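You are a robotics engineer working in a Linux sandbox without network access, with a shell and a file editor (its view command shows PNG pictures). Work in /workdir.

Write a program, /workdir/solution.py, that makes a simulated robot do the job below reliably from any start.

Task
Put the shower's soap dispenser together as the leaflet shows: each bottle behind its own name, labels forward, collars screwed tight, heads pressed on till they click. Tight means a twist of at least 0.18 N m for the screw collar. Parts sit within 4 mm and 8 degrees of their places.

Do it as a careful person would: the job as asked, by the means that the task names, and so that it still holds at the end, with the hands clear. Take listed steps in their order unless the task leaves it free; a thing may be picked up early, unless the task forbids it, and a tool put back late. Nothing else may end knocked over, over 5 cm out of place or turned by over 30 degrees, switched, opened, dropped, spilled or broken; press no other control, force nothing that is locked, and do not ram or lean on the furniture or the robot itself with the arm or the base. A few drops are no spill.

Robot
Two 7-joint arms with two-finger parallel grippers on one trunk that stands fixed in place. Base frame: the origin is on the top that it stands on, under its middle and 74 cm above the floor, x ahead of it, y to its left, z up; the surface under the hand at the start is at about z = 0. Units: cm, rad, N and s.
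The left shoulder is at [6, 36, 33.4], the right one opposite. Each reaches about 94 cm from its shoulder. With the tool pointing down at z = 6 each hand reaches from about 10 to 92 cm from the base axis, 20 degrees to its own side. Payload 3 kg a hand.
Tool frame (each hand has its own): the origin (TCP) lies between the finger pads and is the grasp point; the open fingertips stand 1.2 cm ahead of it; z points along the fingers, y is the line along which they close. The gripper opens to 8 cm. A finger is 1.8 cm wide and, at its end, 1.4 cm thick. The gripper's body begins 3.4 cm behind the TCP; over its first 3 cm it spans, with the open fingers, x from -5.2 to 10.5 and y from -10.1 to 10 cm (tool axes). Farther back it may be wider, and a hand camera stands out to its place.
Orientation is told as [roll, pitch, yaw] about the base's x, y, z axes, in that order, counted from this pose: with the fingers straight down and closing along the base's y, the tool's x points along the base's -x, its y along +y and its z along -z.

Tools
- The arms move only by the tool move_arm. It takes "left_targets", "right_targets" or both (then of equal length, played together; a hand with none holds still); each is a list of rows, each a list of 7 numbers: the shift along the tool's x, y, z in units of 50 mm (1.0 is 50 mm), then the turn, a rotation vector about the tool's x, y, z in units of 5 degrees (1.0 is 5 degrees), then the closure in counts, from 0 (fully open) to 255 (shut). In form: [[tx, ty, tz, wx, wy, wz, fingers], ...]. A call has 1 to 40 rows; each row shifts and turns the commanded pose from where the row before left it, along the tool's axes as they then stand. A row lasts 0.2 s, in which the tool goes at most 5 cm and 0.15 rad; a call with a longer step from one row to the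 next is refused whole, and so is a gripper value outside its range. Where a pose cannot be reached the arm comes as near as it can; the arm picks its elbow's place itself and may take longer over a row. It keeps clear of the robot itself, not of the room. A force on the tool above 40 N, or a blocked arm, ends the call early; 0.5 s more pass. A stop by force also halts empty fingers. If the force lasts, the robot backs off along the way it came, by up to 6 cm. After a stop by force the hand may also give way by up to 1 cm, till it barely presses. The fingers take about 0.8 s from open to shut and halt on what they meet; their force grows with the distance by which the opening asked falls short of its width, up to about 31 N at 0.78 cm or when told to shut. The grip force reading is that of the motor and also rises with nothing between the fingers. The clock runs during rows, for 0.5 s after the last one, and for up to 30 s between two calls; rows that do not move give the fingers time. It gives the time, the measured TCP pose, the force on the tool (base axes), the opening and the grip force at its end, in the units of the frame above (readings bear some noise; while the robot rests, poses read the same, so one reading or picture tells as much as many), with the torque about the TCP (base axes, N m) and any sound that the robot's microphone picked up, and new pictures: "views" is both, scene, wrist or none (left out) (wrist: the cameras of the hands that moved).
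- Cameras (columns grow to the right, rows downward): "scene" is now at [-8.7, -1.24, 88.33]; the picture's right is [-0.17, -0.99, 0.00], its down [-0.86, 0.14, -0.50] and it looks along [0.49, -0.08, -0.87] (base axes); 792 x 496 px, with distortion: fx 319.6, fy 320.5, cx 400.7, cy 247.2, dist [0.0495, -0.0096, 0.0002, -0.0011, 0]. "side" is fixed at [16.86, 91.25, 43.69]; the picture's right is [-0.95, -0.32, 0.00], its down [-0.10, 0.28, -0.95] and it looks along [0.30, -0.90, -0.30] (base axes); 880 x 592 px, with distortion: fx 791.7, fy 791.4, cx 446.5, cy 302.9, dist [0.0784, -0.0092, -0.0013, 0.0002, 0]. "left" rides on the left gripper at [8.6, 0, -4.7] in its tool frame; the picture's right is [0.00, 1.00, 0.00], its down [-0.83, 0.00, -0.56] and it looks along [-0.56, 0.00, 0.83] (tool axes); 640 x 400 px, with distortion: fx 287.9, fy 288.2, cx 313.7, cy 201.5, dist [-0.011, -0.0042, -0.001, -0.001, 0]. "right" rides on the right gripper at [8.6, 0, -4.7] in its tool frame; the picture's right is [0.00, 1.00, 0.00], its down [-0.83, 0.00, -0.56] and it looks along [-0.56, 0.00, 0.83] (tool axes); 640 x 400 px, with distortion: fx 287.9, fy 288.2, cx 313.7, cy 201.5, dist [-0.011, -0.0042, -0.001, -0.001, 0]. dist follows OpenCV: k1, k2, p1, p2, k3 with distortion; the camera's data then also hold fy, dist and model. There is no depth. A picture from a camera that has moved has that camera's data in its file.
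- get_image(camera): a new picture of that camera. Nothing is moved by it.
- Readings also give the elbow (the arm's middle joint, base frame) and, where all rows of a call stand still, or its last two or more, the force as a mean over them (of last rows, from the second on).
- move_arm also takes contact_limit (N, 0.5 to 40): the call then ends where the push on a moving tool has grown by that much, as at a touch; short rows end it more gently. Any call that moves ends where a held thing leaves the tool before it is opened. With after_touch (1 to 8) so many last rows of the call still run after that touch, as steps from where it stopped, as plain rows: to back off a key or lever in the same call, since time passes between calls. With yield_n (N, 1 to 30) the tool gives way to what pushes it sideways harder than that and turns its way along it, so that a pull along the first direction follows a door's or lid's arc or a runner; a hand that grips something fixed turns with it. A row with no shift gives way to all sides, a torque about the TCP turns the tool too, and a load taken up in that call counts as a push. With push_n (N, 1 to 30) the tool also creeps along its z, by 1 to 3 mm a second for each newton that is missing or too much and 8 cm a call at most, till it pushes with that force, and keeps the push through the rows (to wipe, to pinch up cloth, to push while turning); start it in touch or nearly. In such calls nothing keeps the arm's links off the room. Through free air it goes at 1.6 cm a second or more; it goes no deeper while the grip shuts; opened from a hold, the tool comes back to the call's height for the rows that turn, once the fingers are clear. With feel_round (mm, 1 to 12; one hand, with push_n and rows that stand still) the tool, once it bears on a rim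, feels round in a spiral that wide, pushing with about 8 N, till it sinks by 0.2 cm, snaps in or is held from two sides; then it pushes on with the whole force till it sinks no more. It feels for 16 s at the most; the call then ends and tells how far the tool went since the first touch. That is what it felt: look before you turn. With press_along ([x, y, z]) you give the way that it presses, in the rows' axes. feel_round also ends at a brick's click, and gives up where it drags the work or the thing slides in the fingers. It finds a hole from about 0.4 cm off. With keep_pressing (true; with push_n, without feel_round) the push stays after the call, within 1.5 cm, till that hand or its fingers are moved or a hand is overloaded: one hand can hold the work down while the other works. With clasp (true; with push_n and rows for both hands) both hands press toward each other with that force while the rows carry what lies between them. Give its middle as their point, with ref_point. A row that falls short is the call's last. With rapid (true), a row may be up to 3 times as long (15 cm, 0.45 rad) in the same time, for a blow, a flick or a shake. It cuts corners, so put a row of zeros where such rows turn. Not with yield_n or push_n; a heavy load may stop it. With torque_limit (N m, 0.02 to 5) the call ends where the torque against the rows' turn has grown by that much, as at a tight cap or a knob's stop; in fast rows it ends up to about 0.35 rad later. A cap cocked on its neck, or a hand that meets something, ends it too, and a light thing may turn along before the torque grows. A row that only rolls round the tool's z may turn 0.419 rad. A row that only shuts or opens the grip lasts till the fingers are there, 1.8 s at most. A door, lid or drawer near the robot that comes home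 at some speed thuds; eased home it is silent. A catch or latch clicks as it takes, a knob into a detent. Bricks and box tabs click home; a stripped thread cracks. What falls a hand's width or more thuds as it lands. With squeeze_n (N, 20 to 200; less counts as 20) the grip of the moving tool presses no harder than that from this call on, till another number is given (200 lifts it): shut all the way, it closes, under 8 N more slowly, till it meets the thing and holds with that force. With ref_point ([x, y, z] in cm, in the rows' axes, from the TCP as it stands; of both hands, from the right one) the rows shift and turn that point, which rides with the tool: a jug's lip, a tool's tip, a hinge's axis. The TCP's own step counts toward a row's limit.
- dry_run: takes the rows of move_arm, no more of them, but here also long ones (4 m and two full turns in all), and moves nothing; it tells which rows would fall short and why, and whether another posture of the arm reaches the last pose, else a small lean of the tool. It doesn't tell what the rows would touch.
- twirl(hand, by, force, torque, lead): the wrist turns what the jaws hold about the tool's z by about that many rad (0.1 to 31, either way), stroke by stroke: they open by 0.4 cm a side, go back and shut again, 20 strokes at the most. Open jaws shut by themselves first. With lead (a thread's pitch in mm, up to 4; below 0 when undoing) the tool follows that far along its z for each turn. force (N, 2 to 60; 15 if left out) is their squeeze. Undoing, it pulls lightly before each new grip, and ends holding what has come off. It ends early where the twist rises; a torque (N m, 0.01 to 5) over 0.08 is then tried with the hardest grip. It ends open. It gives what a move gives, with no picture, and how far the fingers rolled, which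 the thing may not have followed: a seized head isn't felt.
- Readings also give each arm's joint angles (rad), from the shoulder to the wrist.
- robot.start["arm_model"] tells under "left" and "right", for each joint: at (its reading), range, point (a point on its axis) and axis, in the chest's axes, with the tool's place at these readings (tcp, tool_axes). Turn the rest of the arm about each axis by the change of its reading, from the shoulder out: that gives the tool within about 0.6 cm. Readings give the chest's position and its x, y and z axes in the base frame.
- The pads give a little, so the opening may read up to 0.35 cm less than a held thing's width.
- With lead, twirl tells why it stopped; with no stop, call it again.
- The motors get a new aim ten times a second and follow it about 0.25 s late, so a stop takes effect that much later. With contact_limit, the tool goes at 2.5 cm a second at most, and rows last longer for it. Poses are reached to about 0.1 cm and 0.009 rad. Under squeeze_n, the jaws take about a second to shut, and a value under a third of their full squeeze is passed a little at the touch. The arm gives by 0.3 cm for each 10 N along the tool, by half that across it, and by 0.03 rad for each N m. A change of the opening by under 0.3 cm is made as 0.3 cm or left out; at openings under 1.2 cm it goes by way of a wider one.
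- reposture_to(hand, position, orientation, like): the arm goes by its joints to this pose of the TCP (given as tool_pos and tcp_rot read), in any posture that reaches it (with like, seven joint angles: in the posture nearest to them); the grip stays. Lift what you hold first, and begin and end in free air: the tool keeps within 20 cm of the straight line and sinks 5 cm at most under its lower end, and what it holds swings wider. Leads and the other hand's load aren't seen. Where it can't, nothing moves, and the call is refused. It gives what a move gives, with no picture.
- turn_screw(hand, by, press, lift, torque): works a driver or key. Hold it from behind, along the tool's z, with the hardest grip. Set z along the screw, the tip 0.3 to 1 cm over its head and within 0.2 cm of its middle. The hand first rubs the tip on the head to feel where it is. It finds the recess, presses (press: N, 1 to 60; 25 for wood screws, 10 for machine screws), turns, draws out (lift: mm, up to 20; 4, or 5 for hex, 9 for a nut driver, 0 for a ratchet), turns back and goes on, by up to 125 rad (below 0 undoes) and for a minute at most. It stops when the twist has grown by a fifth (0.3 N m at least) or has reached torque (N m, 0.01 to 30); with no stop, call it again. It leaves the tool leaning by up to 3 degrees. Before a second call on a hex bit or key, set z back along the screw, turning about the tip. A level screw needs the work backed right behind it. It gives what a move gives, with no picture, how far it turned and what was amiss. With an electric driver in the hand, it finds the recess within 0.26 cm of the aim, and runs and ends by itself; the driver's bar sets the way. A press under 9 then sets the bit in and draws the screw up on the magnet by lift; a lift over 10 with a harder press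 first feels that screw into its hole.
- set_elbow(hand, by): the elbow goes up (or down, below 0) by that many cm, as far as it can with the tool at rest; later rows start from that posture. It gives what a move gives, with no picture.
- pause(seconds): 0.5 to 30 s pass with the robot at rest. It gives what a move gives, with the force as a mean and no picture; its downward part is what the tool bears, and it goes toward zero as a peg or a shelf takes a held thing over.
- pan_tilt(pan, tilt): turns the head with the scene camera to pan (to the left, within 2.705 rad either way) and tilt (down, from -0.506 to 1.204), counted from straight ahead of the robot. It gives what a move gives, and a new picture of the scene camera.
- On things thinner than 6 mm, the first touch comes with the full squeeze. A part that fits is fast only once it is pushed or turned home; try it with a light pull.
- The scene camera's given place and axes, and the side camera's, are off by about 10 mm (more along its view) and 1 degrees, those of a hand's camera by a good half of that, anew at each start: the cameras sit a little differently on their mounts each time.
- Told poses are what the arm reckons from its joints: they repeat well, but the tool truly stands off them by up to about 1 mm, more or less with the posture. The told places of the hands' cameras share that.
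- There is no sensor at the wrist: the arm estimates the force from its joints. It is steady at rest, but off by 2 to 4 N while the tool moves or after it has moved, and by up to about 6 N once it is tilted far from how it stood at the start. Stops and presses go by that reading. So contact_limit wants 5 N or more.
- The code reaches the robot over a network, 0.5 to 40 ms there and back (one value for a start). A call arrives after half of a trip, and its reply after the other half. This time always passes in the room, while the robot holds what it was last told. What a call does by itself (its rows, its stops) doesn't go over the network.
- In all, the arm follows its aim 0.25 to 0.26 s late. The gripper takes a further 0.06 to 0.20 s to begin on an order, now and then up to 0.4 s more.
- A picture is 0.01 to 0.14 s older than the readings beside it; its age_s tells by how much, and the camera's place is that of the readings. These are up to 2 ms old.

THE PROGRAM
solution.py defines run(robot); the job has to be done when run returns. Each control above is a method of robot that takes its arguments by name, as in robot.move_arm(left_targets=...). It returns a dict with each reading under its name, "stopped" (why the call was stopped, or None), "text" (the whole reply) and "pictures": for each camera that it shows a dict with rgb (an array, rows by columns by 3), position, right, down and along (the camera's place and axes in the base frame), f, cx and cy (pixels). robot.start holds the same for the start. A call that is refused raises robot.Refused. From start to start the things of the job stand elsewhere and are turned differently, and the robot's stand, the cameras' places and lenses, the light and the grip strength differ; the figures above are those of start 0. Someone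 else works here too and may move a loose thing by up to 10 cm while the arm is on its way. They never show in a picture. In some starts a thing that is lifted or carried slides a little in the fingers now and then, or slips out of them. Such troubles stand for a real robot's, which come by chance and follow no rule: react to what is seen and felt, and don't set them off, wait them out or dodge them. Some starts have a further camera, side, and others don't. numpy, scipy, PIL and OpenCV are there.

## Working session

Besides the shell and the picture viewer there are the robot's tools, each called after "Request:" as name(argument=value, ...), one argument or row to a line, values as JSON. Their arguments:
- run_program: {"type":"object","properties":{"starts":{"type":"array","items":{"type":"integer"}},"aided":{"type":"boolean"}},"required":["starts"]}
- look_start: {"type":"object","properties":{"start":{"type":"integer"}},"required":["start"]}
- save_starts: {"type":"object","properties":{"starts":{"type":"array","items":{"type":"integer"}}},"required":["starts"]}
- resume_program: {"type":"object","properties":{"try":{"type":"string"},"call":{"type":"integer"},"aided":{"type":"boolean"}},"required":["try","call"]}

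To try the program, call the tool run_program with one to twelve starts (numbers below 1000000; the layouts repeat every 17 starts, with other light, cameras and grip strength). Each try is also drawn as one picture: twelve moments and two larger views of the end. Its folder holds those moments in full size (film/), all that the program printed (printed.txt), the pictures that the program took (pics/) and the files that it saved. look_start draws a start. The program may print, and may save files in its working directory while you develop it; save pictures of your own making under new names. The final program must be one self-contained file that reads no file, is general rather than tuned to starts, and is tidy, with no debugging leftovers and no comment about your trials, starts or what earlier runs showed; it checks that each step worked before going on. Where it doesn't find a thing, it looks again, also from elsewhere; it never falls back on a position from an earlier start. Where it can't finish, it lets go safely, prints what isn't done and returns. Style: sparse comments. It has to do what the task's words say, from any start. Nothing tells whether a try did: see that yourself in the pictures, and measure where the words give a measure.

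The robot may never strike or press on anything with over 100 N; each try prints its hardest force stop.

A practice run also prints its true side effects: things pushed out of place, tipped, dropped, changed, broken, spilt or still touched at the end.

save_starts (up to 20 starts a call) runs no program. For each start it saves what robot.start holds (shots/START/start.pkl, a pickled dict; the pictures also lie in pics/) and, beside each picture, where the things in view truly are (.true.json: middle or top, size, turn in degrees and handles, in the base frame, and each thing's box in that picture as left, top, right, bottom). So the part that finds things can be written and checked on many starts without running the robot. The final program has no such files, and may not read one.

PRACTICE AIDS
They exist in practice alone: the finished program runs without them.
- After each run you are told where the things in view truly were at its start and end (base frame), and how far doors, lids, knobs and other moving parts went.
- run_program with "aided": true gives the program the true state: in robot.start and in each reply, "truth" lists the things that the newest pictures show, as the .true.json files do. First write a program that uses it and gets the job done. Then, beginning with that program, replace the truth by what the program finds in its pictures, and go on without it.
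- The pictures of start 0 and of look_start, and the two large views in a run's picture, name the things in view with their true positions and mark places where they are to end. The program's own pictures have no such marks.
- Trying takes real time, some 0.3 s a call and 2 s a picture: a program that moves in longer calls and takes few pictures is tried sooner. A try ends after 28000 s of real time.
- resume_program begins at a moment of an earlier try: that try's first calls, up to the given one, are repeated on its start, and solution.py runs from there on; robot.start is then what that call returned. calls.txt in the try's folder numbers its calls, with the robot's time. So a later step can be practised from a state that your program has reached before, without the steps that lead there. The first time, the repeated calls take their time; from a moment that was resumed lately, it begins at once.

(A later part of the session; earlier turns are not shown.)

```bash
cd /workdir && cat dev/a_model.py
```

```text
"""Puts the shower's soap dispenser together: tray, bottles, dip pumps, collars, heads."""
from collections import namedtuple
from functools import cache
from itertools import permutations, product

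import cv2
import numpy as np
from scipy.ndimage import maximum_filter
from scipy.spatial.transform import Rotation

# ---------------------------------------------------------------- poses (cm, degrees)

DOWN = np.diag([-1.0, 1.0, -1.0, 1.0])
UP = np.array([0.0, 0.0, 1.0])


def frame(x=0.0, y=0.0, z=0.0, yaw=0.0, pitch=0.0, roll=0.0):
    T = np.eye(4)
    T[:3, :3] = Rotation.from_euler("xyz", [roll, pitch, yaw], degrees=True).as_matrix()
    T[:3, 3] = x, y, z
    return T


def pointing(x, y, z, yaw=0.0, lean=0.0):
    """Tool pose with the fingers down, leaning about their closing line away from the camera."""
    return frame(x, y, z, yaw) @ DOWN @ frame(pitch=lean)


def twist(v):
    T = np.eye(4)
    T[:3, :3] = Rotation.from_rotvec(v[3:]).as_matrix()
    T[:3, 3] = v[:3]
    return T


def shifted(T, by):
    T = np.array(T)
    T[..., :3, 3] += by
    return T


def raised(T, dz):
    return shifted(T, dz * UP)


def centred(T, on):
    return shifted(T, (on - T)[:3, 3] * [1, 1, 0])


def carry(T, points):
    return points @ T[:3, :3].T + T[:3, 3]


def carry_all(poses, points):
    return np.asarray(points) @ poses[:, :3, :3].transpose(0, 2, 1) + poses[:, None, :3, 3]


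def inv(T):
    return np.linalg.inv(T)


def yaw_of(T):
    return np.degrees(np.arctan2(T[1, 0], T[0, 0]))


def tilt_of(T):
    return np.degrees(np.arccos(np.clip(T[2, 2], -1, 1)))


def on_side(T):
    return abs(T[2, 2]) < 0.45


def apart(A, B):
    """Distance and angle between two poses."""
    turn = Rotation.from_matrix(A[:3, :3].T @ B[:3, :3]).magnitude()
    return np.linalg.norm(A[:3, 3] - B[:3, 3]), np.degrees(turn)


def between(A, B, step):
    distance, angle = apart(A, B)
    parts = np.linspace(0, 1, max(int(np.ceil(max(distance / step, angle / 7.0))), 1) + 1)
    turn = Rotation.from_matrix(A[:3, :3].T @ B[:3, :3]).as_rotvec()
    return np.array([shifted(A @ twist(np.r_[0, 0, 0, f * turn]), f * (B - A)[:3, 3]) for f in parts])


def unit(v):
    return v / np.maximum(np.linalg.norm(v, axis=-1, keepdims=True), 1e-9)


# ---------------------------------------------------------------- shapes

# A tint weighs the logs of red, green, blue, the least and the most of them, so that a shape stands out.
PALE, DULL, BLACK = (0, 0, 0, 1.0, -0.6), (0, 0, 0, -1.0, 0.6), (0, 0, 0, 0.45, -1.0)
DARK, WOOD = (-0.33, -0.34, -0.33, 0, 0), (0, 2.3, -1.8, 0, 0)
COLOURS = {"green": (-0.7, 1.0, -0.3, 0, 0), "orange": (0.7, 0, -0.7, 0, 0), "blue": (-0.8, 0, 0.8, 0, 0)}


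class Block:
    """A box with rounded upright edges and bevelled faces, or with no height a mark on a face.

    It shows only within that range, and if lying is given, only when the thing does or does not lie on its side."""

    def __init__(self, sx, sy, z0, z1, tint=None, x=0.0, y=0.0, radius=0.0, bevel=0.0, base=None, within=99.0, lying=None):
        self.half = np.array([sx, sy, z1 - z0]) / 2
        self.pose = (np.eye(4) if base is None else base) @ frame(x, y, (z0 + z1) / 2)
        self.radius, self.tint, self.solid, self.within, self.lying = radius, tint, z1 > z0, within, lying
        angles = np.radians(np.arange(5.625, 360, 11.25))
        rim = np.c_[np.cos(angles), np.sin(angles)]
        rings = []
        for inset, z in ((bevel, self.half[2]), (0.0, self.half[2] - bevel)):
            r = max(radius - inset, 0.0)
            ring = np.sign(rim) * (self.half[:2] - inset - r) + r * rim
            rings += [np.c_[ring, np.full(len(ring), side * z)] for side in (1, -1)]
        self.corners = carry(self.pose, np.unique(np.vstack(rings).round(4), axis=0))
        self.tips = carry(self.pose, self.half * (UP[None] if radius > 0.5 else list(product((1, -1), (1, -1), [1]))))

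    def distance(self, T, points):
        d = np.abs(carry(inv(T @ self.pose), points)) - self.half
        x, y = d[..., 0] + self.radius, d[..., 1] + self.radius
        flat = np.hypot(np.maximum(x, 0), np.maximum(y, 0)) + np.minimum(np.maximum(x, y), 0) - self.radius
        z = d[..., 2]
        return np.hypot(np.maximum(flat, 0), np.maximum(z, 0)) + np.minimum(np.maximum(flat, z), 0)

    def hides(self, T, points, eye, margin):
        back, rays = inv(T @ self.pose), unit(eye - points)
        start, way = carry(back, points), rays @ back[:3, :3].T + 1e-9
        a, b = (-self.half - margin - start) / way, (self.half + margin - start) / way
        enter, leave = np.maximum(np.minimum(a, b).max(1), 0.45 + margin), np.maximum(a, b).min(1)
        hit = (enter < leave) & (enter < np.linalg.norm(eye - points, axis=1))
        if self.radius > 0.4 and hit.any():
            along = np.linspace(enter[hit], leave[hit], 7)[..., None]
            hit[hit] = self.distance(T, points[hit] + along * rays[hit]).min(0) < margin
        return hit

    def skin(self, step=1.5):
        axes = [np.linspace(-h, h, int(np.ceil(2 * h / step)) + 1) for h in self.half]
        grid = np.stack(np.meshgrid(*axes), -1).reshape(-1, 3)
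        return carry(self.pose, grid[(np.abs(grid) > self.half - 1e-6).any(1)])


def disc(diameter, z0, z1, tint=None, **more):
    return Block(diameter, diameter, z0, z1, tint, radius=diameter / 2, **more)


def bottle_shape(tint):
    return [Block(5.0, 5.0, 0.0, 10.4, tint, radius=0.35, bevel=0.25), disc(2.36, 10.4, 12.2, tint),
            disc(1.7, 12.2, 12.2, DARK)]


def label_shape(tint):
    return [Block(3.92, 5.16, 0.0, 0.0, (*np.negative(tint[:3]), 0.3, 0), base=frame(y=-2.5, z=6.38, roll=90))]


# Each thing's front is its -y side.
WELLS = [(-7.8, 2.81), (0.0, 2.81), (7.8, 2.81)]
SLOT_Y = -3.42
BOARD, UNDERSIDE, SPOUT = frame(y=-9.2, z=0.1, roll=60), frame(roll=180), frame(z=1.68, roll=90)
SHAPES = {
    "caddy": [Block(24.0, 13.0, 0.0, 3.6, PALE, radius=0.33, bevel=0.12), Block(20.2, 4.03, 3.55, 3.55, DARK, y=SLOT_Y)]
    + [Block(5.15, 5.15, 3.5, 3.5, DARK, x, y) for x, y in WELLS],
    "tray": [Block(20.0, 3.8, 0.0, 2.1, BLACK, radius=0.4, bevel=0.13), Block(19.5, 3.3, 2.05, 2.05, DARK, within=17.0)],
    "pump": [disc(0.55, -10.8, -3.0, PALE), disc(1.4, -2.6, 0.0, PALE), disc(2.3, 0.0, 0.2, PALE),
             disc(1.28, 0.2, 1.3, PALE), disc(1.12, 1.3, 3.25, PALE), disc(0.62, 3.25, 4.0, PALE)],
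    "collar": [disc(3.35, 0.0, 1.9, PALE, lying=True), disc(3.32, 1.9, 1.9, PALE, lying=False),
               disc(1.4, 1.9, 1.9, DULL, lying=False), disc(3.32, 0.0, 0.0, PALE, base=UNDERSIDE, lying=False),
               disc(2.65, 0.0, 0.0, DULL, base=UNDERSIDE, lying=False)],
    "head": [disc(2.16, 0.0, 2.11, BLACK, bevel=0.08), disc(0.6, 0.9, 3.45, BLACK, base=SPOUT),
             disc(0.6, -0.1, 0.69, BLACK, base=SPOUT @ frame(z=3.45, roll=55))],
    "stand": [Block(20.0, 4.4, 11.4, 12.2, WOOD), Block(20.0, 8.0, 0.0, 1.0, WOOD),
              Block(1.0, 4.4, 1.0, 11.4, x=-9.5), Block(1.0, 4.4, 1.0, 11.4, x=9.5)],
    "leaflet": [Block(42.0, 30.2, -0.3, 0.3, PALE, y=15.1, base=BOARD), Block(42.0, 19.3, 0.0, 0.4),
                Block(34.0, 9.0, 0.0, 16.0, y=4.8)],
}
PARTS = ("tray", "bottle", "pump", "collar", "head")
TILTS = {"bottle": (0, 25, 45, 68, 90, 110), "pump": (40, 65, 85, 105), "tray": (0, 90, 180),
         "collar": (0, 45, 90, 110, 180, 225), "head": (0, 180)}
CADDY_TOP, HOLES = 3.6, [frame(x, 0.0, 12.2) for x in (-6.0, 0.0, 6.0)]
TRAY_Z, BOTTLE_Z, PUMP_Z = 2.8, 1.0, 13.2
COLLAR_START, COLLAR_END, THREAD_LEAD = 12.7, 11.75, 0.3
HEAD_START, HEAD_END = 17.0, 16.45

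TABLE = (-4.0, 77.0, -62.0, 58.0)
FIXTURES = [disc(9.6, 0, 8), Block(22, 6, 7, 11, x=-3.5), Block(14, 6, 11, 95, x=-5)]
WALL = Block(20, 400, 0, 200, x=10)
for side in (36, -36):
    FIXTURES += [disc(14, 0, 12, x=6, y=side), disc(12.6, 12, 39, x=6, y=side), Block(20, 19.5, 0, 2.5, x=-2, y=side),
                 Block(16, 16, 0, 12, x=-2, y=side)]

PALM = [Block(5.6, 20.2, -10.5, -3.5), Block(2.6, 4.4, -9.0, -3.9, x=-3.9), Block(3.8, 3.6, -7.6, -3.4, x=8.7),
        Block(5.0, 2.0, -10.5, -6.0, x=5.0), Block(2.0, 7.0, -13.5, -10.5, y=7.0), Block(2.0, 7.0, -13.5, -10.5, y=-7.0)]
PALM_SKIN = np.vstack([block.skin(1.4) for block in PALM])


def fingers(width):
    return [Block(sx, sy, z0, z1, y=side * (width / 2 + gap + sy / 2)) for side in (1, -1)
            for sx, sy, gap, z0, z1 in ((1.8, 1.45, 0.0, -0.9, 1.2), (2.1, 2.0, 0.5, -3.5, -0.9))]


class Thing:
    """A thing rides with its base (the caddy, the stand or an arm), if it has one. With no pose, it is lost."""

    def __init__(self, kind, colour=None):
        self.kind, self.colour, self.base, self.place, self.haunts = kind, colour, None, None, []
        self.shape = {"bottle": bottle_shape, "label": label_shape}[kind](COLOURS[colour]) if colour else SHAPES[kind]
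        self.name = f"{colour} {kind}" if colour else kind
        self.corners = np.vstack([block.corners for block in self.shape])
        self.skin = np.vstack([block.skin() for block in self.shape if block.solid] or [self.corners])

    @property
    def pose(self):
        if self.base is None or self.place is None:
            return self.place
        return None if self.base.pose is None else self.base.pose @ self.place

    @property
    def body(self):
        return carry(self.pose, self.shape[self.kind == "pump"].corners)

    @property
    def fallen(self):
        return bool(tilt_of(self.pose) > 12)

    def set(self, pose, base=None):
        self.base, self.place = base, pose if base is None else inv(base.pose) @ pose

    def pivot(self, pose):
        """A level frame to turn the thing about."""
        return frame(*(carry(pose, self.shape[0].pose[:3, 3]) if tilt_of(pose) > 1 else pose[:3, 3]))

    def floor(self, pose):
        return carry(pose, self.corners)[:, 2].min()

    def resting(self, turn):
        """Its pose when it touches the table at the origin, turned so."""
        middle = (self.corners.min(0) + self.corners.max(0)) / 2
        return shifted(turn, -carry(turn, middle) * [1, 1, 0] - self.floor(turn) * UP)

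    def lies(self):
        """The ways in which it may come to rest on the table, or lean on something."""
        turns = [frame(roll=tilt) for tilt in TILTS.get(self.kind, [0])]
        turns += [frame(pitch=side * 90) @ frame(yaw=side * 11) for side in (1, -1) if self.kind == "head"]
        return [self.resting(turn) for turn in turns]

    def solids(self):
        pose = self.pose
        return [] if pose is None else [(block, pose) for block in self.shape if block.solid]


def clearance(points, radii, solids):
    """The least gap between each set of balls (sets, balls, 3) and the solids."""
    least = np.full(len(points), 99.0)
    low, high = points.min(1) - 12, points.max(1) + 12
    for block, T in solids:
        corners = carry(T, block.corners)
        near = ((low < corners.max(0)) & (high > corners.min(0))).all(1)
        if near.any():
            least[near] = np.minimum(least[near], (block.distance(T, points[near]) - radii).min(1))
    return least


def hidden(points, eye, solids, margin=0.1):
    out = np.zeros(len(points), bool)
    for block, T in solids:
        out |= block.hides(T, points, eye, margin)
    return out


# ---------------------------------------------------------------- kinematics

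class Chain:
    """An arm's joints, from the robot's own arm model."""

    def __init__(self, start, name):
        model = start["arm_model"][name]
        chest = np.eye(4)
        chest[:3, :3], chest[:3, 3] = np.array(start["chest axes"]).T, start["chest position"]
        self.at = np.array(model["at"])
        self.low, self.high = np.array(model["range"]).T
        self.points = carry(chest, np.array(model["point"]))
        self.axes = unit(np.array(model["axis"]) @ chest[:3, :3].T)
        self.tool = np.eye(4)
        self.tool[:3, :3] = Rotation.from_matrix(np.array(model["tool_axes"]).T).as_matrix()
        self.tool[:3, 3] = model["tcp"]
        self.tool = chest @ self.tool
        self.cross = np.cross(self.axes[:, None], np.eye(3)).transpose(0, 2, 1)

    def forward(self, q):
        turn = (q - self.at)[..., None, None]
        spins = np.eye(3) + np.sin(turn) * self.cross + (1 - np.cos(turn)) * (self.cross @ self.cross)
        R, t = np.broadcast_to(np.eye(3), (len(q), 3, 3)), np.zeros((len(q), 3))
        points, axes = [], []
        for j in range(7):
            points.append(R @ self.points[j] + t)
            axes.append(R @ self.axes[j])
            R = R @ spins[:, j]
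            t = points[-1] - R @ self.points[j]
        tool = np.tile(np.eye(4), (len(q), 1, 1))
        tool[:, :3, :3], tool[:, :3, 3] = R @ self.tool[:3, :3], R @ self.tool[:3, 3] + t
        return np.stack(points, 1), np.stack(axes, 1), tool

    def guess(self, goals, swivel=0.0, wrist=0.0):
        way = goals[:, :3, 3] - 12 * goals[:, :3, 2] - self.points[0]
        q = np.tile([0.0, 0.2, swivel, 2.7 if wrist else 2.2, wrist, 0.3 if wrist else 0.85, 0.0], (len(goals), 1))
        q[:, 0] = np.arctan2(way[:, 1], way[:, 0]) * np.sign(self.axes[0, 2]) - swivel
        _, axes, tool = self.forward(q)
        have, want = tool[:, :3, 1], goals[:, :3, 1]
        roll = np.arctan2((np.cross(have, want) * axes[:, 6]).sum(1), (have * want).sum(1))
        middle = (self.low[6] + self.high[6]) / 2
        q[:, 6] = middle + (roll - middle + np.pi) % (2 * np.pi) - np.pi
        return q

    def solve(self, goals, seed, rounds=24):
        """Postures near the seed that reach the goals, and their strain (infinite if out of reach)."""
        q = np.array(np.broadcast_to(seed, (len(goals), 7)))
        ease = np.array([0.0, 0.0, 0.4, 0.0, 0.3, 0.0, 0.0])
        for _ in range(rounds):
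            points, axes, tool = self.forward(q)
            turn = Rotation.from_matrix(goals[:, :3, :3] @ tool[:, :3, :3].transpose(0, 2, 1)).as_rotvec()
            error = np.c_[goals[:, :3, 3] - tool[:, :3, 3], 30 * turn]
            J = np.concatenate([np.cross(axes, tool[:, None, :3, 3] - points), 30 * axes], 2)
            over = q - np.clip(q, self.low + 0.22, self.high - 0.22)
            stiff = 12.0 * (over != 0)
            H = J @ J.transpose(0, 2, 1) + (ease + stiff + 1.5)[..., None] * np.eye(7)
            step = np.linalg.solve(H, J @ error[..., None] - (ease * q + stiff * over)[..., None])[..., 0]
            q = q + step / np.maximum(1, np.abs(step).max(1, keepdims=True) / 0.35)
        spare = np.minimum(q - self.low, self.high - q).min(1)
        strain = 0.5 * (q[:, 2] ** 2 + q[:, 4] ** 2) + 40 * np.maximum(0.3 - spare, 0) ** 2
        strain += 6 * np.maximum(0.95 - q[:, 3], 0) + 25 * np.clip(0.4 - q[:, 5], 0, 0.6) ** 2
        good = (np.linalg.norm(error, axis=1) < 0.25) & (spare > 0.05) & (q[:, 3] > 0.62)
        return q, np.where(good, strain, np.inf)

    def balls(self, q, whole=False):
        """Balls that cover the arm from the elbow to the hand's flange, or else the whole of it."""
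        p, a, tool = self.forward(q)
        tcp, along = tool[:, :3, 3], tool[:, :3, 2]
        shoulder, elbow, wrist = p[:, 1], p[:, 3], p[:, 5]
        fore = a[:, 4] * np.sign(((wrist - elbow) * a[:, 4]).sum(1, keepdims=True))
        balls = [(tcp - d * along, r) for d, r in ((14.0, 5.0), (18.0, 5.0), (22.0, 5.0), (25.5, 4.8))]
        balls += [(carry_all(tool, [[x, y, -13.5]])[:, 0], 3.0) for x, y in ((-4.4, 4.4), (-4.4, -4.4))]
        balls += [(wrist - d * fore + s * a[:, 5], 5.2) for d, s in ((0, 0), (0, 6.5), (0, -6.5), (8, 4), (8, -4))]
        balls += [(wrist - d * fore, 6.5) for d in (15, 22, 29)] + [(elbow + s * a[:, 3], 6.2) for s in (5, -5)]
        if whole:
            balls += [(shoulder + s * a[:, 1] - d * UP, 6.0) for s, d in ((7, 0), (-7, 0), (4, 8), (-4, 8))]
            balls += [(shoulder + f * (elbow - shoulder), 7.5) for f in (0.25, 0.5, 0.75)]
            balls += [(carry_all(tool, [spot])[:, 0], 4.5) for spot in ((0, 7.3, -7), (0, -7.3, -7), (7.3, 0, -6), (0, 0, -3))]
        return np.stack([b[0] for b in balls], 1), np.array([b[1] for b in balls])
```

```bash
cd /workdir && cat dev/c_vision.py; cat dev/rep.py; cat dev/x6.py
```

```text
# ---------------------------------------------------------------- seeing

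Edges = namedtuple("Edges", "points normals tints")
Found = namedtuple("Found", "pose score seen")
TURNS = {"tray": 180, "stand": 180, "bottle": 90, "collar": 1, "pump": 1}


def sample(image, pixels):
    flat = pixels.reshape(-1, pixels.shape[-2], 2).astype(np.float32)
    values = cv2.remap(image, flat[..., 0], flat[..., 1], cv2.INTER_LINEAR, borderMode=cv2.BORDER_REPLICATE)
    return values.reshape(pixels.shape[:-1] + image.shape[2:])


def slopes(image, blur):
    """The gradient, levelled off so that a clear edge has a length of nearly one."""
    smooth = cv2.GaussianBlur(image, (0, 0), blur)
    slope = np.dstack([cv2.Sobel(smooth, cv2.CV_32F, 1, 0), cv2.Sobel(smooth, cv2.CV_32F, 0, 1)]) * (0.3 * blur + 0.15)
    return slope / np.sqrt(slope[..., :1] ** 2 + slope[..., 1:] ** 2 + np.float32(0.03))


class View:
    def __init__(self, picture, arm=None):
        self.arm, self.lens, self.tinted = arm, picture, {}
        self.told = shifted(np.eye(4), picture["position"])
        self.told[:3, :3] = Rotation.from_matrix(np.array([picture[k] for k in ("right", "down", "along")]).T).as_matrix()
        self.rgb = cv2.GaussianBlur(picture["rgb"].astype(np.float32), (0, 0), 0.6)
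        self.tool = self.told @ inv(MOUNT)
        self.fingers = [(block, self.tool) for block in fingers(arm.width)] if arm else []
        self.free = np.ones(self.rgb.shape[:2], np.float32)
        for block, T in self.fingers:
            cv2.fillConvexPoly(self.free, cv2.convexHull(self.project(carry(T, block.corners)).astype(np.int32)), 0.0)

    @property
    def camera(self):
        return self.told @ self.arm.fix if self.arm else self.told

    def image(self, tint):
        if tint not in self.tinted:
            logs = np.log(self.rgb + 20)
            self.tinted[tint] = np.dstack([logs, logs.min(2), logs.max(2)]) @ np.float32(tint)
        return self.tinted[tint]

    def project(self, points, camera=None):
        seen = carry(inv(self.camera if camera is None else camera), points)
        x, y = np.moveaxis(np.clip(seen[..., :2] / np.maximum(seen[..., 2:], 0.05), -2, 2), -1, 0)
        k1, k2, p1, p2, k3 = self.lens.get("dist", np.zeros(5))
        r = np.minimum(x * x + y * y, 2.5)
        gain = 1 + r * (k1 + r * (k2 + r * k3))
        u = self.lens["f"] * (x * gain + 2 * p1 * x * y + p2 * (r + 2 * x * x)) + self.lens["cx"]
        v = self.lens.get("fy", self.lens["f"]) * (y * gain + 2 * p2 * x * y + p1 * (r + 2 * y * y)) + self.lens["cy"]
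        return np.stack([u, v], -1)

    def inside(self, pixels):
        return ((pixels > 4) & (pixels < np.array(self.rgb.shape[1::-1]) - 5)).all(-1)

    def shows(self, points, solids):
        shown = self.inside(self.project(points))
        if shown.any():
            outside = clearance(points[shown, None], 0.0, solids) > -0.15
            shown[shown] = outside & ~hidden(points[shown], self.camera[:3, 3], solids + self.fingers)
        return shown

    def patch(self, face, xs, zs, solids):
        """The logs of red, green and blue on a face that looks along its -y, if the view shows it."""
        points = carry(face, np.array([(x, 0.0, z) for x in xs for z in zs]))
        shown = self.shows(points, solids)
        if shown.mean() > 0.4 and unit(self.camera[:3, 3] - points.mean(0)) @ -face[:3, 1] > 0.14:
            return np.log(sample(self.rgb, self.project(points[shown])) + 20).mean(0)


def outline(thing, pose, camera, spacing):
    """Points along the thing's edges, in its own frame, and the way out of it in the picture."""
    eye, parts = carry(inv(pose), camera[:3, 3]), [(np.zeros((0, 3)), np.zeros((0, 2)), np.zeros((0, 5)))]
    for block in thing.shape:
        corners = block.corners
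        if block.lying:  # all but a band of it mirrors the table
            corners = corners[unit(corners[:, :2]) @ unit(unit(eye[:2]) + unit(pose[2, :2]) + 1e-6) > 0.7]
        seen = carry(inv(camera) @ pose, corners)
        way = eye - block.pose[:3, 3]
        facing = block.solid or (unit(way) @ block.pose[:3, 2] > 0.15 and np.linalg.norm(way) < block.within)
        if block.tint is None or seen[:, 2].min() < 1 or not facing or block.lying == (not on_side(pose)):
            continue
        flat = seen[:, :2] / seen[:, 2:]
        ring = cv2.convexHull(flat.astype(np.float32), returnPoints=False)[:, 0]
        sides = flat[np.roll(ring, -1)] - flat[ring]
        marks = np.r_[0, np.linalg.norm(sides, axis=1).cumsum()]
        place = np.interp(np.arange(0, 0.999 * marks[-1], max(spacing, marks[-1] / 1500)), marks, np.arange(len(marks)))
        side, part = place.astype(int), place[:, None] % 1
        a, b = ring[side], np.roll(ring, -1)[side]
        near, far = (1 - part) / seen[a, 2:], part / seen[b, 2:]
        points = (near * corners[a] + far * corners[b]) / (near + far)
        normals = unit(sides[side, ::-1] * [1, -1])
        if block.lying:
            points[:, :2] = block.radius * unit(points[:, :2])
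        others = [(other, np.eye(4)) for other in thing.shape if other.solid and other is not block]
        keep = ~hidden(points, eye, others, 0.03)
        if block.solid:
            alike = [solid for solid in others if solid[0].tint == block.tint]
            keep &= ~hidden(points, 2 * points - eye, alike, -0.05)
            for other, T in alike:
                keep &= other.distance(T, points) > 0.02
        parts.append((points[keep], normals[keep], np.tile(block.tint, (keep.sum(), 1))))
    return Edges(*map(np.vstack, zip(*parts)))


def edges_in(view, thing, pose, solids):
    edges = outline(thing, pose, view.camera, 0.011)
    shown = view.shows(carry(pose, edges.points), solids)
    return Edges(*(column[shown] for column in edges))


def by_tint(edges):
    return [(tint, (edges.tints == tint).all(1)) for tint in set(map(tuple, edges.tints.tolist()))]


def measure(view, edges, pixels):
    """How far out from each pixel the edge truly lies, and how clear it is."""
    steps = np.arange(-4.5, 4.6, 0.5)
    probes = pixels[:, None] + steps[:, None] * edges.normals[:, None]
    levels = np.zeros(probes.shape[:2])
    for tint, some in by_tint(edges):
        levels[some] = sample(view.image(tint), probes[some])
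    colours = sample(view.rgb, probes)
    clear = np.clip((levels[:, :-4] - levels[:, 4:]) / 0.09 - 0.15, 0, 1)
    steep = np.linalg.norm(colours[:, :-4] - colours[:, 4:], axis=2)
    peaks = (steep[:, 1:-1] >= steep[:, :-2]) & (steep[:, 1:-1] > steep[:, 2:])
    merit = peaks * (clear * np.sqrt(steep) * np.exp(-steps[2:-2] ** 2 / 10))[:, 1:-1]
    each, best = np.arange(len(pixels)), merit.argmax(1) + 1
    before, at, after = (steep[each, best + k] for k in (-1, 0, 1))
    shift = np.clip(0.25 * (after - before) / np.maximum(2 * at - before - after, 1e-6), -0.25, 0.25)
    return steps[best + 2] + shift, clear[each, best] * (merit.max(1) > 0)


class Match:
    """A thing's edges in one view, and how they move with each way in which its pose is free."""

    def __init__(self, view, thing, pose, solids, pivots, freedoms):
        self.view, self.edges = view, edges_in(view, thing, pose, solids)
        points = carry(pose, self.edges.points)
        self.pixels = view.project(points)
        pivots = np.broadcast_to(pivots, (len(freedoms), 4, 4))
        nudged = [view.project(carry(T @ twist(way / 100) @ inv(T), points)) for T, way in zip(pivots, freedoms)]
        self.moves = 100 * (np.stack(nudged, -1) - self.pixels[..., None])
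        self.across = np.einsum("nd,ndk->nk", self.edges.normals, self.moves)

    def scores(self, trials, blur, every):
        total = np.zeros(len(trials))
        for tint, some in by_tint(self.edges):
            some = np.flatnonzero(some)[::every]
            pixels = self.pixels[some] + np.einsum("ndk,tk->tnd", self.moves[some], trials, optimize=True)
            total -= np.einsum("tnd,nd->t", sample(slopes(self.view.image(tint), blur), pixels), self.edges.normals[some])
        return total * every


def fit(thing, views, solids, guess, doubt, pivot=None):
    """The pose near the guess at which the thing's edges meet those in the views.

    doubt tells how far off the guess may be, along (cm) and about (degrees) the pivot's axes."""
    pivot = thing.pivot(guess) if pivot is None else pivot
    freedoms = np.diag(np.r_[doubt[:3], np.radians(doubt[3:])])[np.flatnonzero(doubt)]
    amount, reach, rounds = np.zeros(len(freedoms)), np.inf, 0
    while True:
        pose = pivot @ twist(amount @ freedoms) @ inv(pivot) @ guess
        matches = [Match(view, thing, pose, solids, pivot @ twist(amount @ freedoms), freedoms) for view in views]
        matches = [match for match in matches if len(match.pixels) > 5]
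        if not matches:
            return Found(guess, 0.0, 0)
        across = np.vstack([match.across for match in matches])
        _, spread, axes = np.linalg.svd(across / np.sqrt(len(across)), full_matrices=False)
        spans = np.minimum(1.2 * spread, reach)
        if spans.max() > 1.6:
            step = next(s for s in 1.1 ** np.arange(80) if np.prod(2 * np.round(spans / s) + 1) < 2500)
            grid = [np.arange(-n, n + 1) * step for n in np.round(spans / step)]
            trials = np.array(list(product(*grid))) / np.maximum(spread, 1e-6) @ axes
            every = len(across) // 130 + 1
            scores = sum(match.scores(trials, np.clip(0.55 * step, 0.8, 9), every) for match in matches) / len(across)
            amount = amount + trials[(scores - 0.04 * ((amount + trials) ** 2).sum(1)).argmax()]
            reach = min(1.3 * step, 0.6 * spans.max())
            continue
        offsets, clear = map(np.concatenate, zip(*(measure(m.view, m.edges, m.pixels) for m in matches)))
        if rounds == 4:
            return Found(pose, (clear * np.exp(-(offsets / 1.6) ** 4)).mean(), len(offsets))
        change = np.zeros(len(amount))
        for scale in (1.5, 0.8, 0.6):
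            weights = clear / (1 + ((offsets - across @ change) / scale) ** 2) * 2 / max(len(offsets), 15)
            normal = across.T @ (weights[:, None] * across) + np.eye(len(amount))
            change = np.linalg.solve(normal, across.T @ (weights * offsets) - amount)
        amount, reach, rounds = amount + change, 0.0, rounds + 1


def scan(thing, views, region, lie):
    """Poses on the table, lying so, at which the views show something like the thing's upper edges."""
    radius = np.linalg.norm(carry(lie, thing.skin)[:, :2], axis=1).max()
    cell = float(np.clip(radius / 22, 0.22, 1.0))
    edges = outline(thing, lie, frame(z=70.0, roll=180), max(radius / 400, 0.005))
    points, normals = carry(lie, edges.points), np.c_[edges.normals * [1, -1], np.zeros(len(edges.normals))]
    pad = int(radius / cell) + 3
    xs, ys = (np.arange(low - pad * cell, high + pad * cell, cell) for low, high in (region[:2], region[2:]))
    ground, shape = np.stack(np.meshgrid(xs, ys, 0.0), -1)[:, :, 0], (len(ys) - 2 * pad, len(xs) - 2 * pad)
    keys, layers = [(tuple(tint), round(z / cell) * cell) for tint, z in zip(edges.tints.tolist(), points[:, 2])], {}
    for tint, z in set(keys):
        total, count = 0.0, 0.0
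        for view in views:
            pixels, grain = view.project(ground + z * UP), cell * view.lens["f"] / view.camera[2, 3]
            flat = sample(cv2.GaussianBlur(view.image(tint), (0, 0), 0.4 * grain), pixels)
            shown = view.inside(pixels) * sample(view.free, pixels)
            total, count = total + np.moveaxis(slopes(flat, 1.0), 2, 0) * shown, count + shown
        layers[tint, z] = np.ascontiguousarray(total / np.maximum(count, 1), np.float32)
    turns = TURNS.get(thing.kind, 360) if abs(lie[2, 2]) > 0.999 else 360
    best, best_yaw = np.zeros(shape, np.float32), np.zeros(shape)
    for yaw in np.arange(0, turns, np.degrees(2.2 * cell / radius)):
        total, cells = np.zeros(shape, np.float32), np.round(carry(frame(yaw=yaw), points) / cell).astype(int) + pad
        for key, (i, j, _), (nx, ny, _) in zip(keys, cells, np.float32(carry(frame(yaw=yaw), normals))):
            layer = layers[key][:, j:j + shape[0], i:i + shape[1]]
            total -= nx * layer[0] + ny * layer[1]
        best_yaw[total > best], best = yaw, np.maximum(best, total)
    peaks = np.argwhere((best == maximum_filter(best, int(2.0 / cell) | 1)) & (best > 0.12 * len(keys)))
    return [(best[j, i] / len(keys), frame(xs[i + pad], ys[j + pad], 0.0, best_yaw[j, i]) @ lie) for j, i in peaks]


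def find_wall(views):
    """How far ahead the pale wall stands, at the least: just behind the table's far edge."""
    poses, found = np.array([frame(x, yaw=yaw) for x in np.arange(62, 110, 0.5) for yaw in range(-3, 4)]), []
    for view in views:
        lines = [view.project(carry_all(poses, [(x, y, 0.0) for y in range(-56, 57, 2)]))
                 for x in (-5, -2.5, -0.7, 0.7, 2.5, 5)]
        levels = np.array([sample(view.image(PALE), line) for line in lines])
        steps = np.maximum(levels[3:].min(0) - levels[:3].max(0), 0) * view.inside(lines[3])
        scores = np.tanh(steps / 0.25).mean(1)
        found.append((scores.max(), poses[scores.argmax(), 0, 3]))
    return np.median([x for score, x in found if score > 0.5 * max(found)[0]]) + 1.0


def calibrate(rig, thing, views):
    """Find how each hand's camera truly sits on its mount, from many views of one thing."""
    doubts = np.r_[np.tile(np.repeat([2.0, 0.04], 3), 2), np.tile(np.repeat([0.06, 0.002], 3), len(views)), 2.0, 2.0, 0.05]
    freedoms, solids, parts = np.vstack([-np.eye(6), np.eye(6)[[0, 1, 5]]]), rig.solids(thing), []
    for index, view in enumerate(views):
        found = fit(thing, [view], solids, thing.pose, (2, 2, 0, 0, 0, 4))
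        found = fit(thing, [view], solids, found.pose, (0.5, 0.5, 1, 2, 2, 2))
        if found.score > 0.55 and found.seen > 20:
            match = Match(view, thing, found.pose, solids, 6 * [view.camera] + 3 * [thing.pose], freedoms)
            offsets, clear = measure(view, match.edges, match.pixels)
            misses = match.pixels - view.project(carry(thing.pose, match.edges.points))
            rates, mount, own = np.zeros((len(clear), len(doubts))), 6 * rig.arms.index(view.arm), 12 + 6 * index
            rates[:, np.r_[mount:mount + 6, own:own + 6, -3:0]] = match.across[:, np.r_[:6, :9]]
            parts.append((rates, offsets + (misses * match.edges.normals).sum(1), clear * min(1, 30 / len(clear))))
    if parts:
        (rates, misses, weights), x = map(np.concatenate, zip(*parts)), np.zeros(len(doubts))
        for scale in (30, 3, 1, 0.7, 0.7):
            trust = weights / (1 + ((misses - rates @ x) / scale) ** 2)
            x = np.linalg.solve(rates.T @ (trust[:, None] * rates) + np.diag(doubts ** -2), rates.T @ (trust * misses))
        for arm, change in zip(rig.arms, x[:12].reshape(2, 6)):
            arm.fix = arm.fix @ twist(change)
        thing.set(thing.pose @ twist(x[-3:] @ freedoms[6:]))
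"""rebuild a Job at a logged look"""
from show import *
np.set_printoptions(precision=2,suppress=True,linewidth=170)
def state(run,n):
    v,T,e=look(run,n);s=int(run.split('start')[1])
    start=pickle.load(open(f'/workdir/shots/{s%17}/start.pkl','rb'));job=Job(Fake(start));rig=job.rig;rig.reading=e['reply']
    for t,(k,c,p,b) in zip(rig.things,e['things']): t.set(p)
    for t,(k,c,p,b) in zip(rig.things,e['things']):
        if b=='Thing': t.set(p,job.scene.stand if k=='pump' and p[2,3]<12.6 else job.caddy)
    return job,rig,e
def topmap(rig,th,box=(20,65,-25,20),S=10,extra=()):
    im=np.full(((box[1]-box[0])*S,(box[3]-box[2])*S,3),255,np.uint8)
    for t,sol in [(t,t.solids()) for t in rig.things]+[(None,extra)]:
        for b,T in sol:
            p=carry(T,b.corners);h=cv2.convexHull(np.c_[(box[3]-p[:,1])*S,(box[1]-p[:,0])*S].astype(np.int32))
            cv2.polylines(im,[h],True,(0,0,255) if t is th else (0,160,0) if t is None else (255-int(p[:,2].max()*13).__and__(255),80,0),1)
    return im
rng=np.random.default_rng(seed+int(100*abs(sc.caddy.pose[0,3])));t=sc.tray;home=t.pose
def true(): return [(u['centre'],u['yaw'],u['tilt']) for u in S['truth'] if 'tray' in u['name']]
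def fetch():
    log('PRINT STATE',round(tilt_of(t.pose)),t.pose[:3,2].round(1),true())
    _,plan=self.planner.plan([t],sc.caddy.pose@frame(0,SLOT_Y,TRAY_Z))
    if not np.isfinite(plan.cost): self.make_room(t)
    self.take(t,plan);return plan.arm
def persist(step,*a):
    for _ in range(5):
        try: sc.recover();return step(*a)
        except Slipped as e:
            log('PRINT',e)
            for arm in rig.arms: arm.back_off()
    raise Stuck('again and again')
for trial in range(9):
    t.haunts=[home];arm=persist(fetch);z=rng.uniform(9,24);roll=0 if trial<6 else rng.choice([-1,1])*80
    z=14 if roll else z
    spots=[np.r_[s,0] for s,_ in self.planner.free_spots(t)]+[home[:3,3]]
    tools=np.array([frame(*s[:2],z-2.3,yaw)@frame(z=2.3,roll=roll)@frame(z=-2.3)@inv(t.place) for s in spots for yaw in ROUND])
    extra=np.array([-.3*min(clearance(np.r_[s[:2],2][None,None],0.0,rig.solids(t))[0],18)+.05*abs(s[1]) for s in spots for yaw in ROUND])
    if not arm.visit(tools,extra): log('PRINT no visit')
    log('PRINT DROP',t.pose[:3,3].round(1),'roll',roll,t.pose[:3,2].round(1))
    arm.send([[0]*6+[int(255*(1-(arm.load_width+(3 if roll else .6))/8))]]);arm.send(arm.still(3) if not roll else [[0,0,-.3,0,0,0,0]]*3);arm.send([[0]*6+[255]])
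    try: arm.check_load()
    except Slipped: arm.back_off()
log('PRINT LOOP DONE')
```

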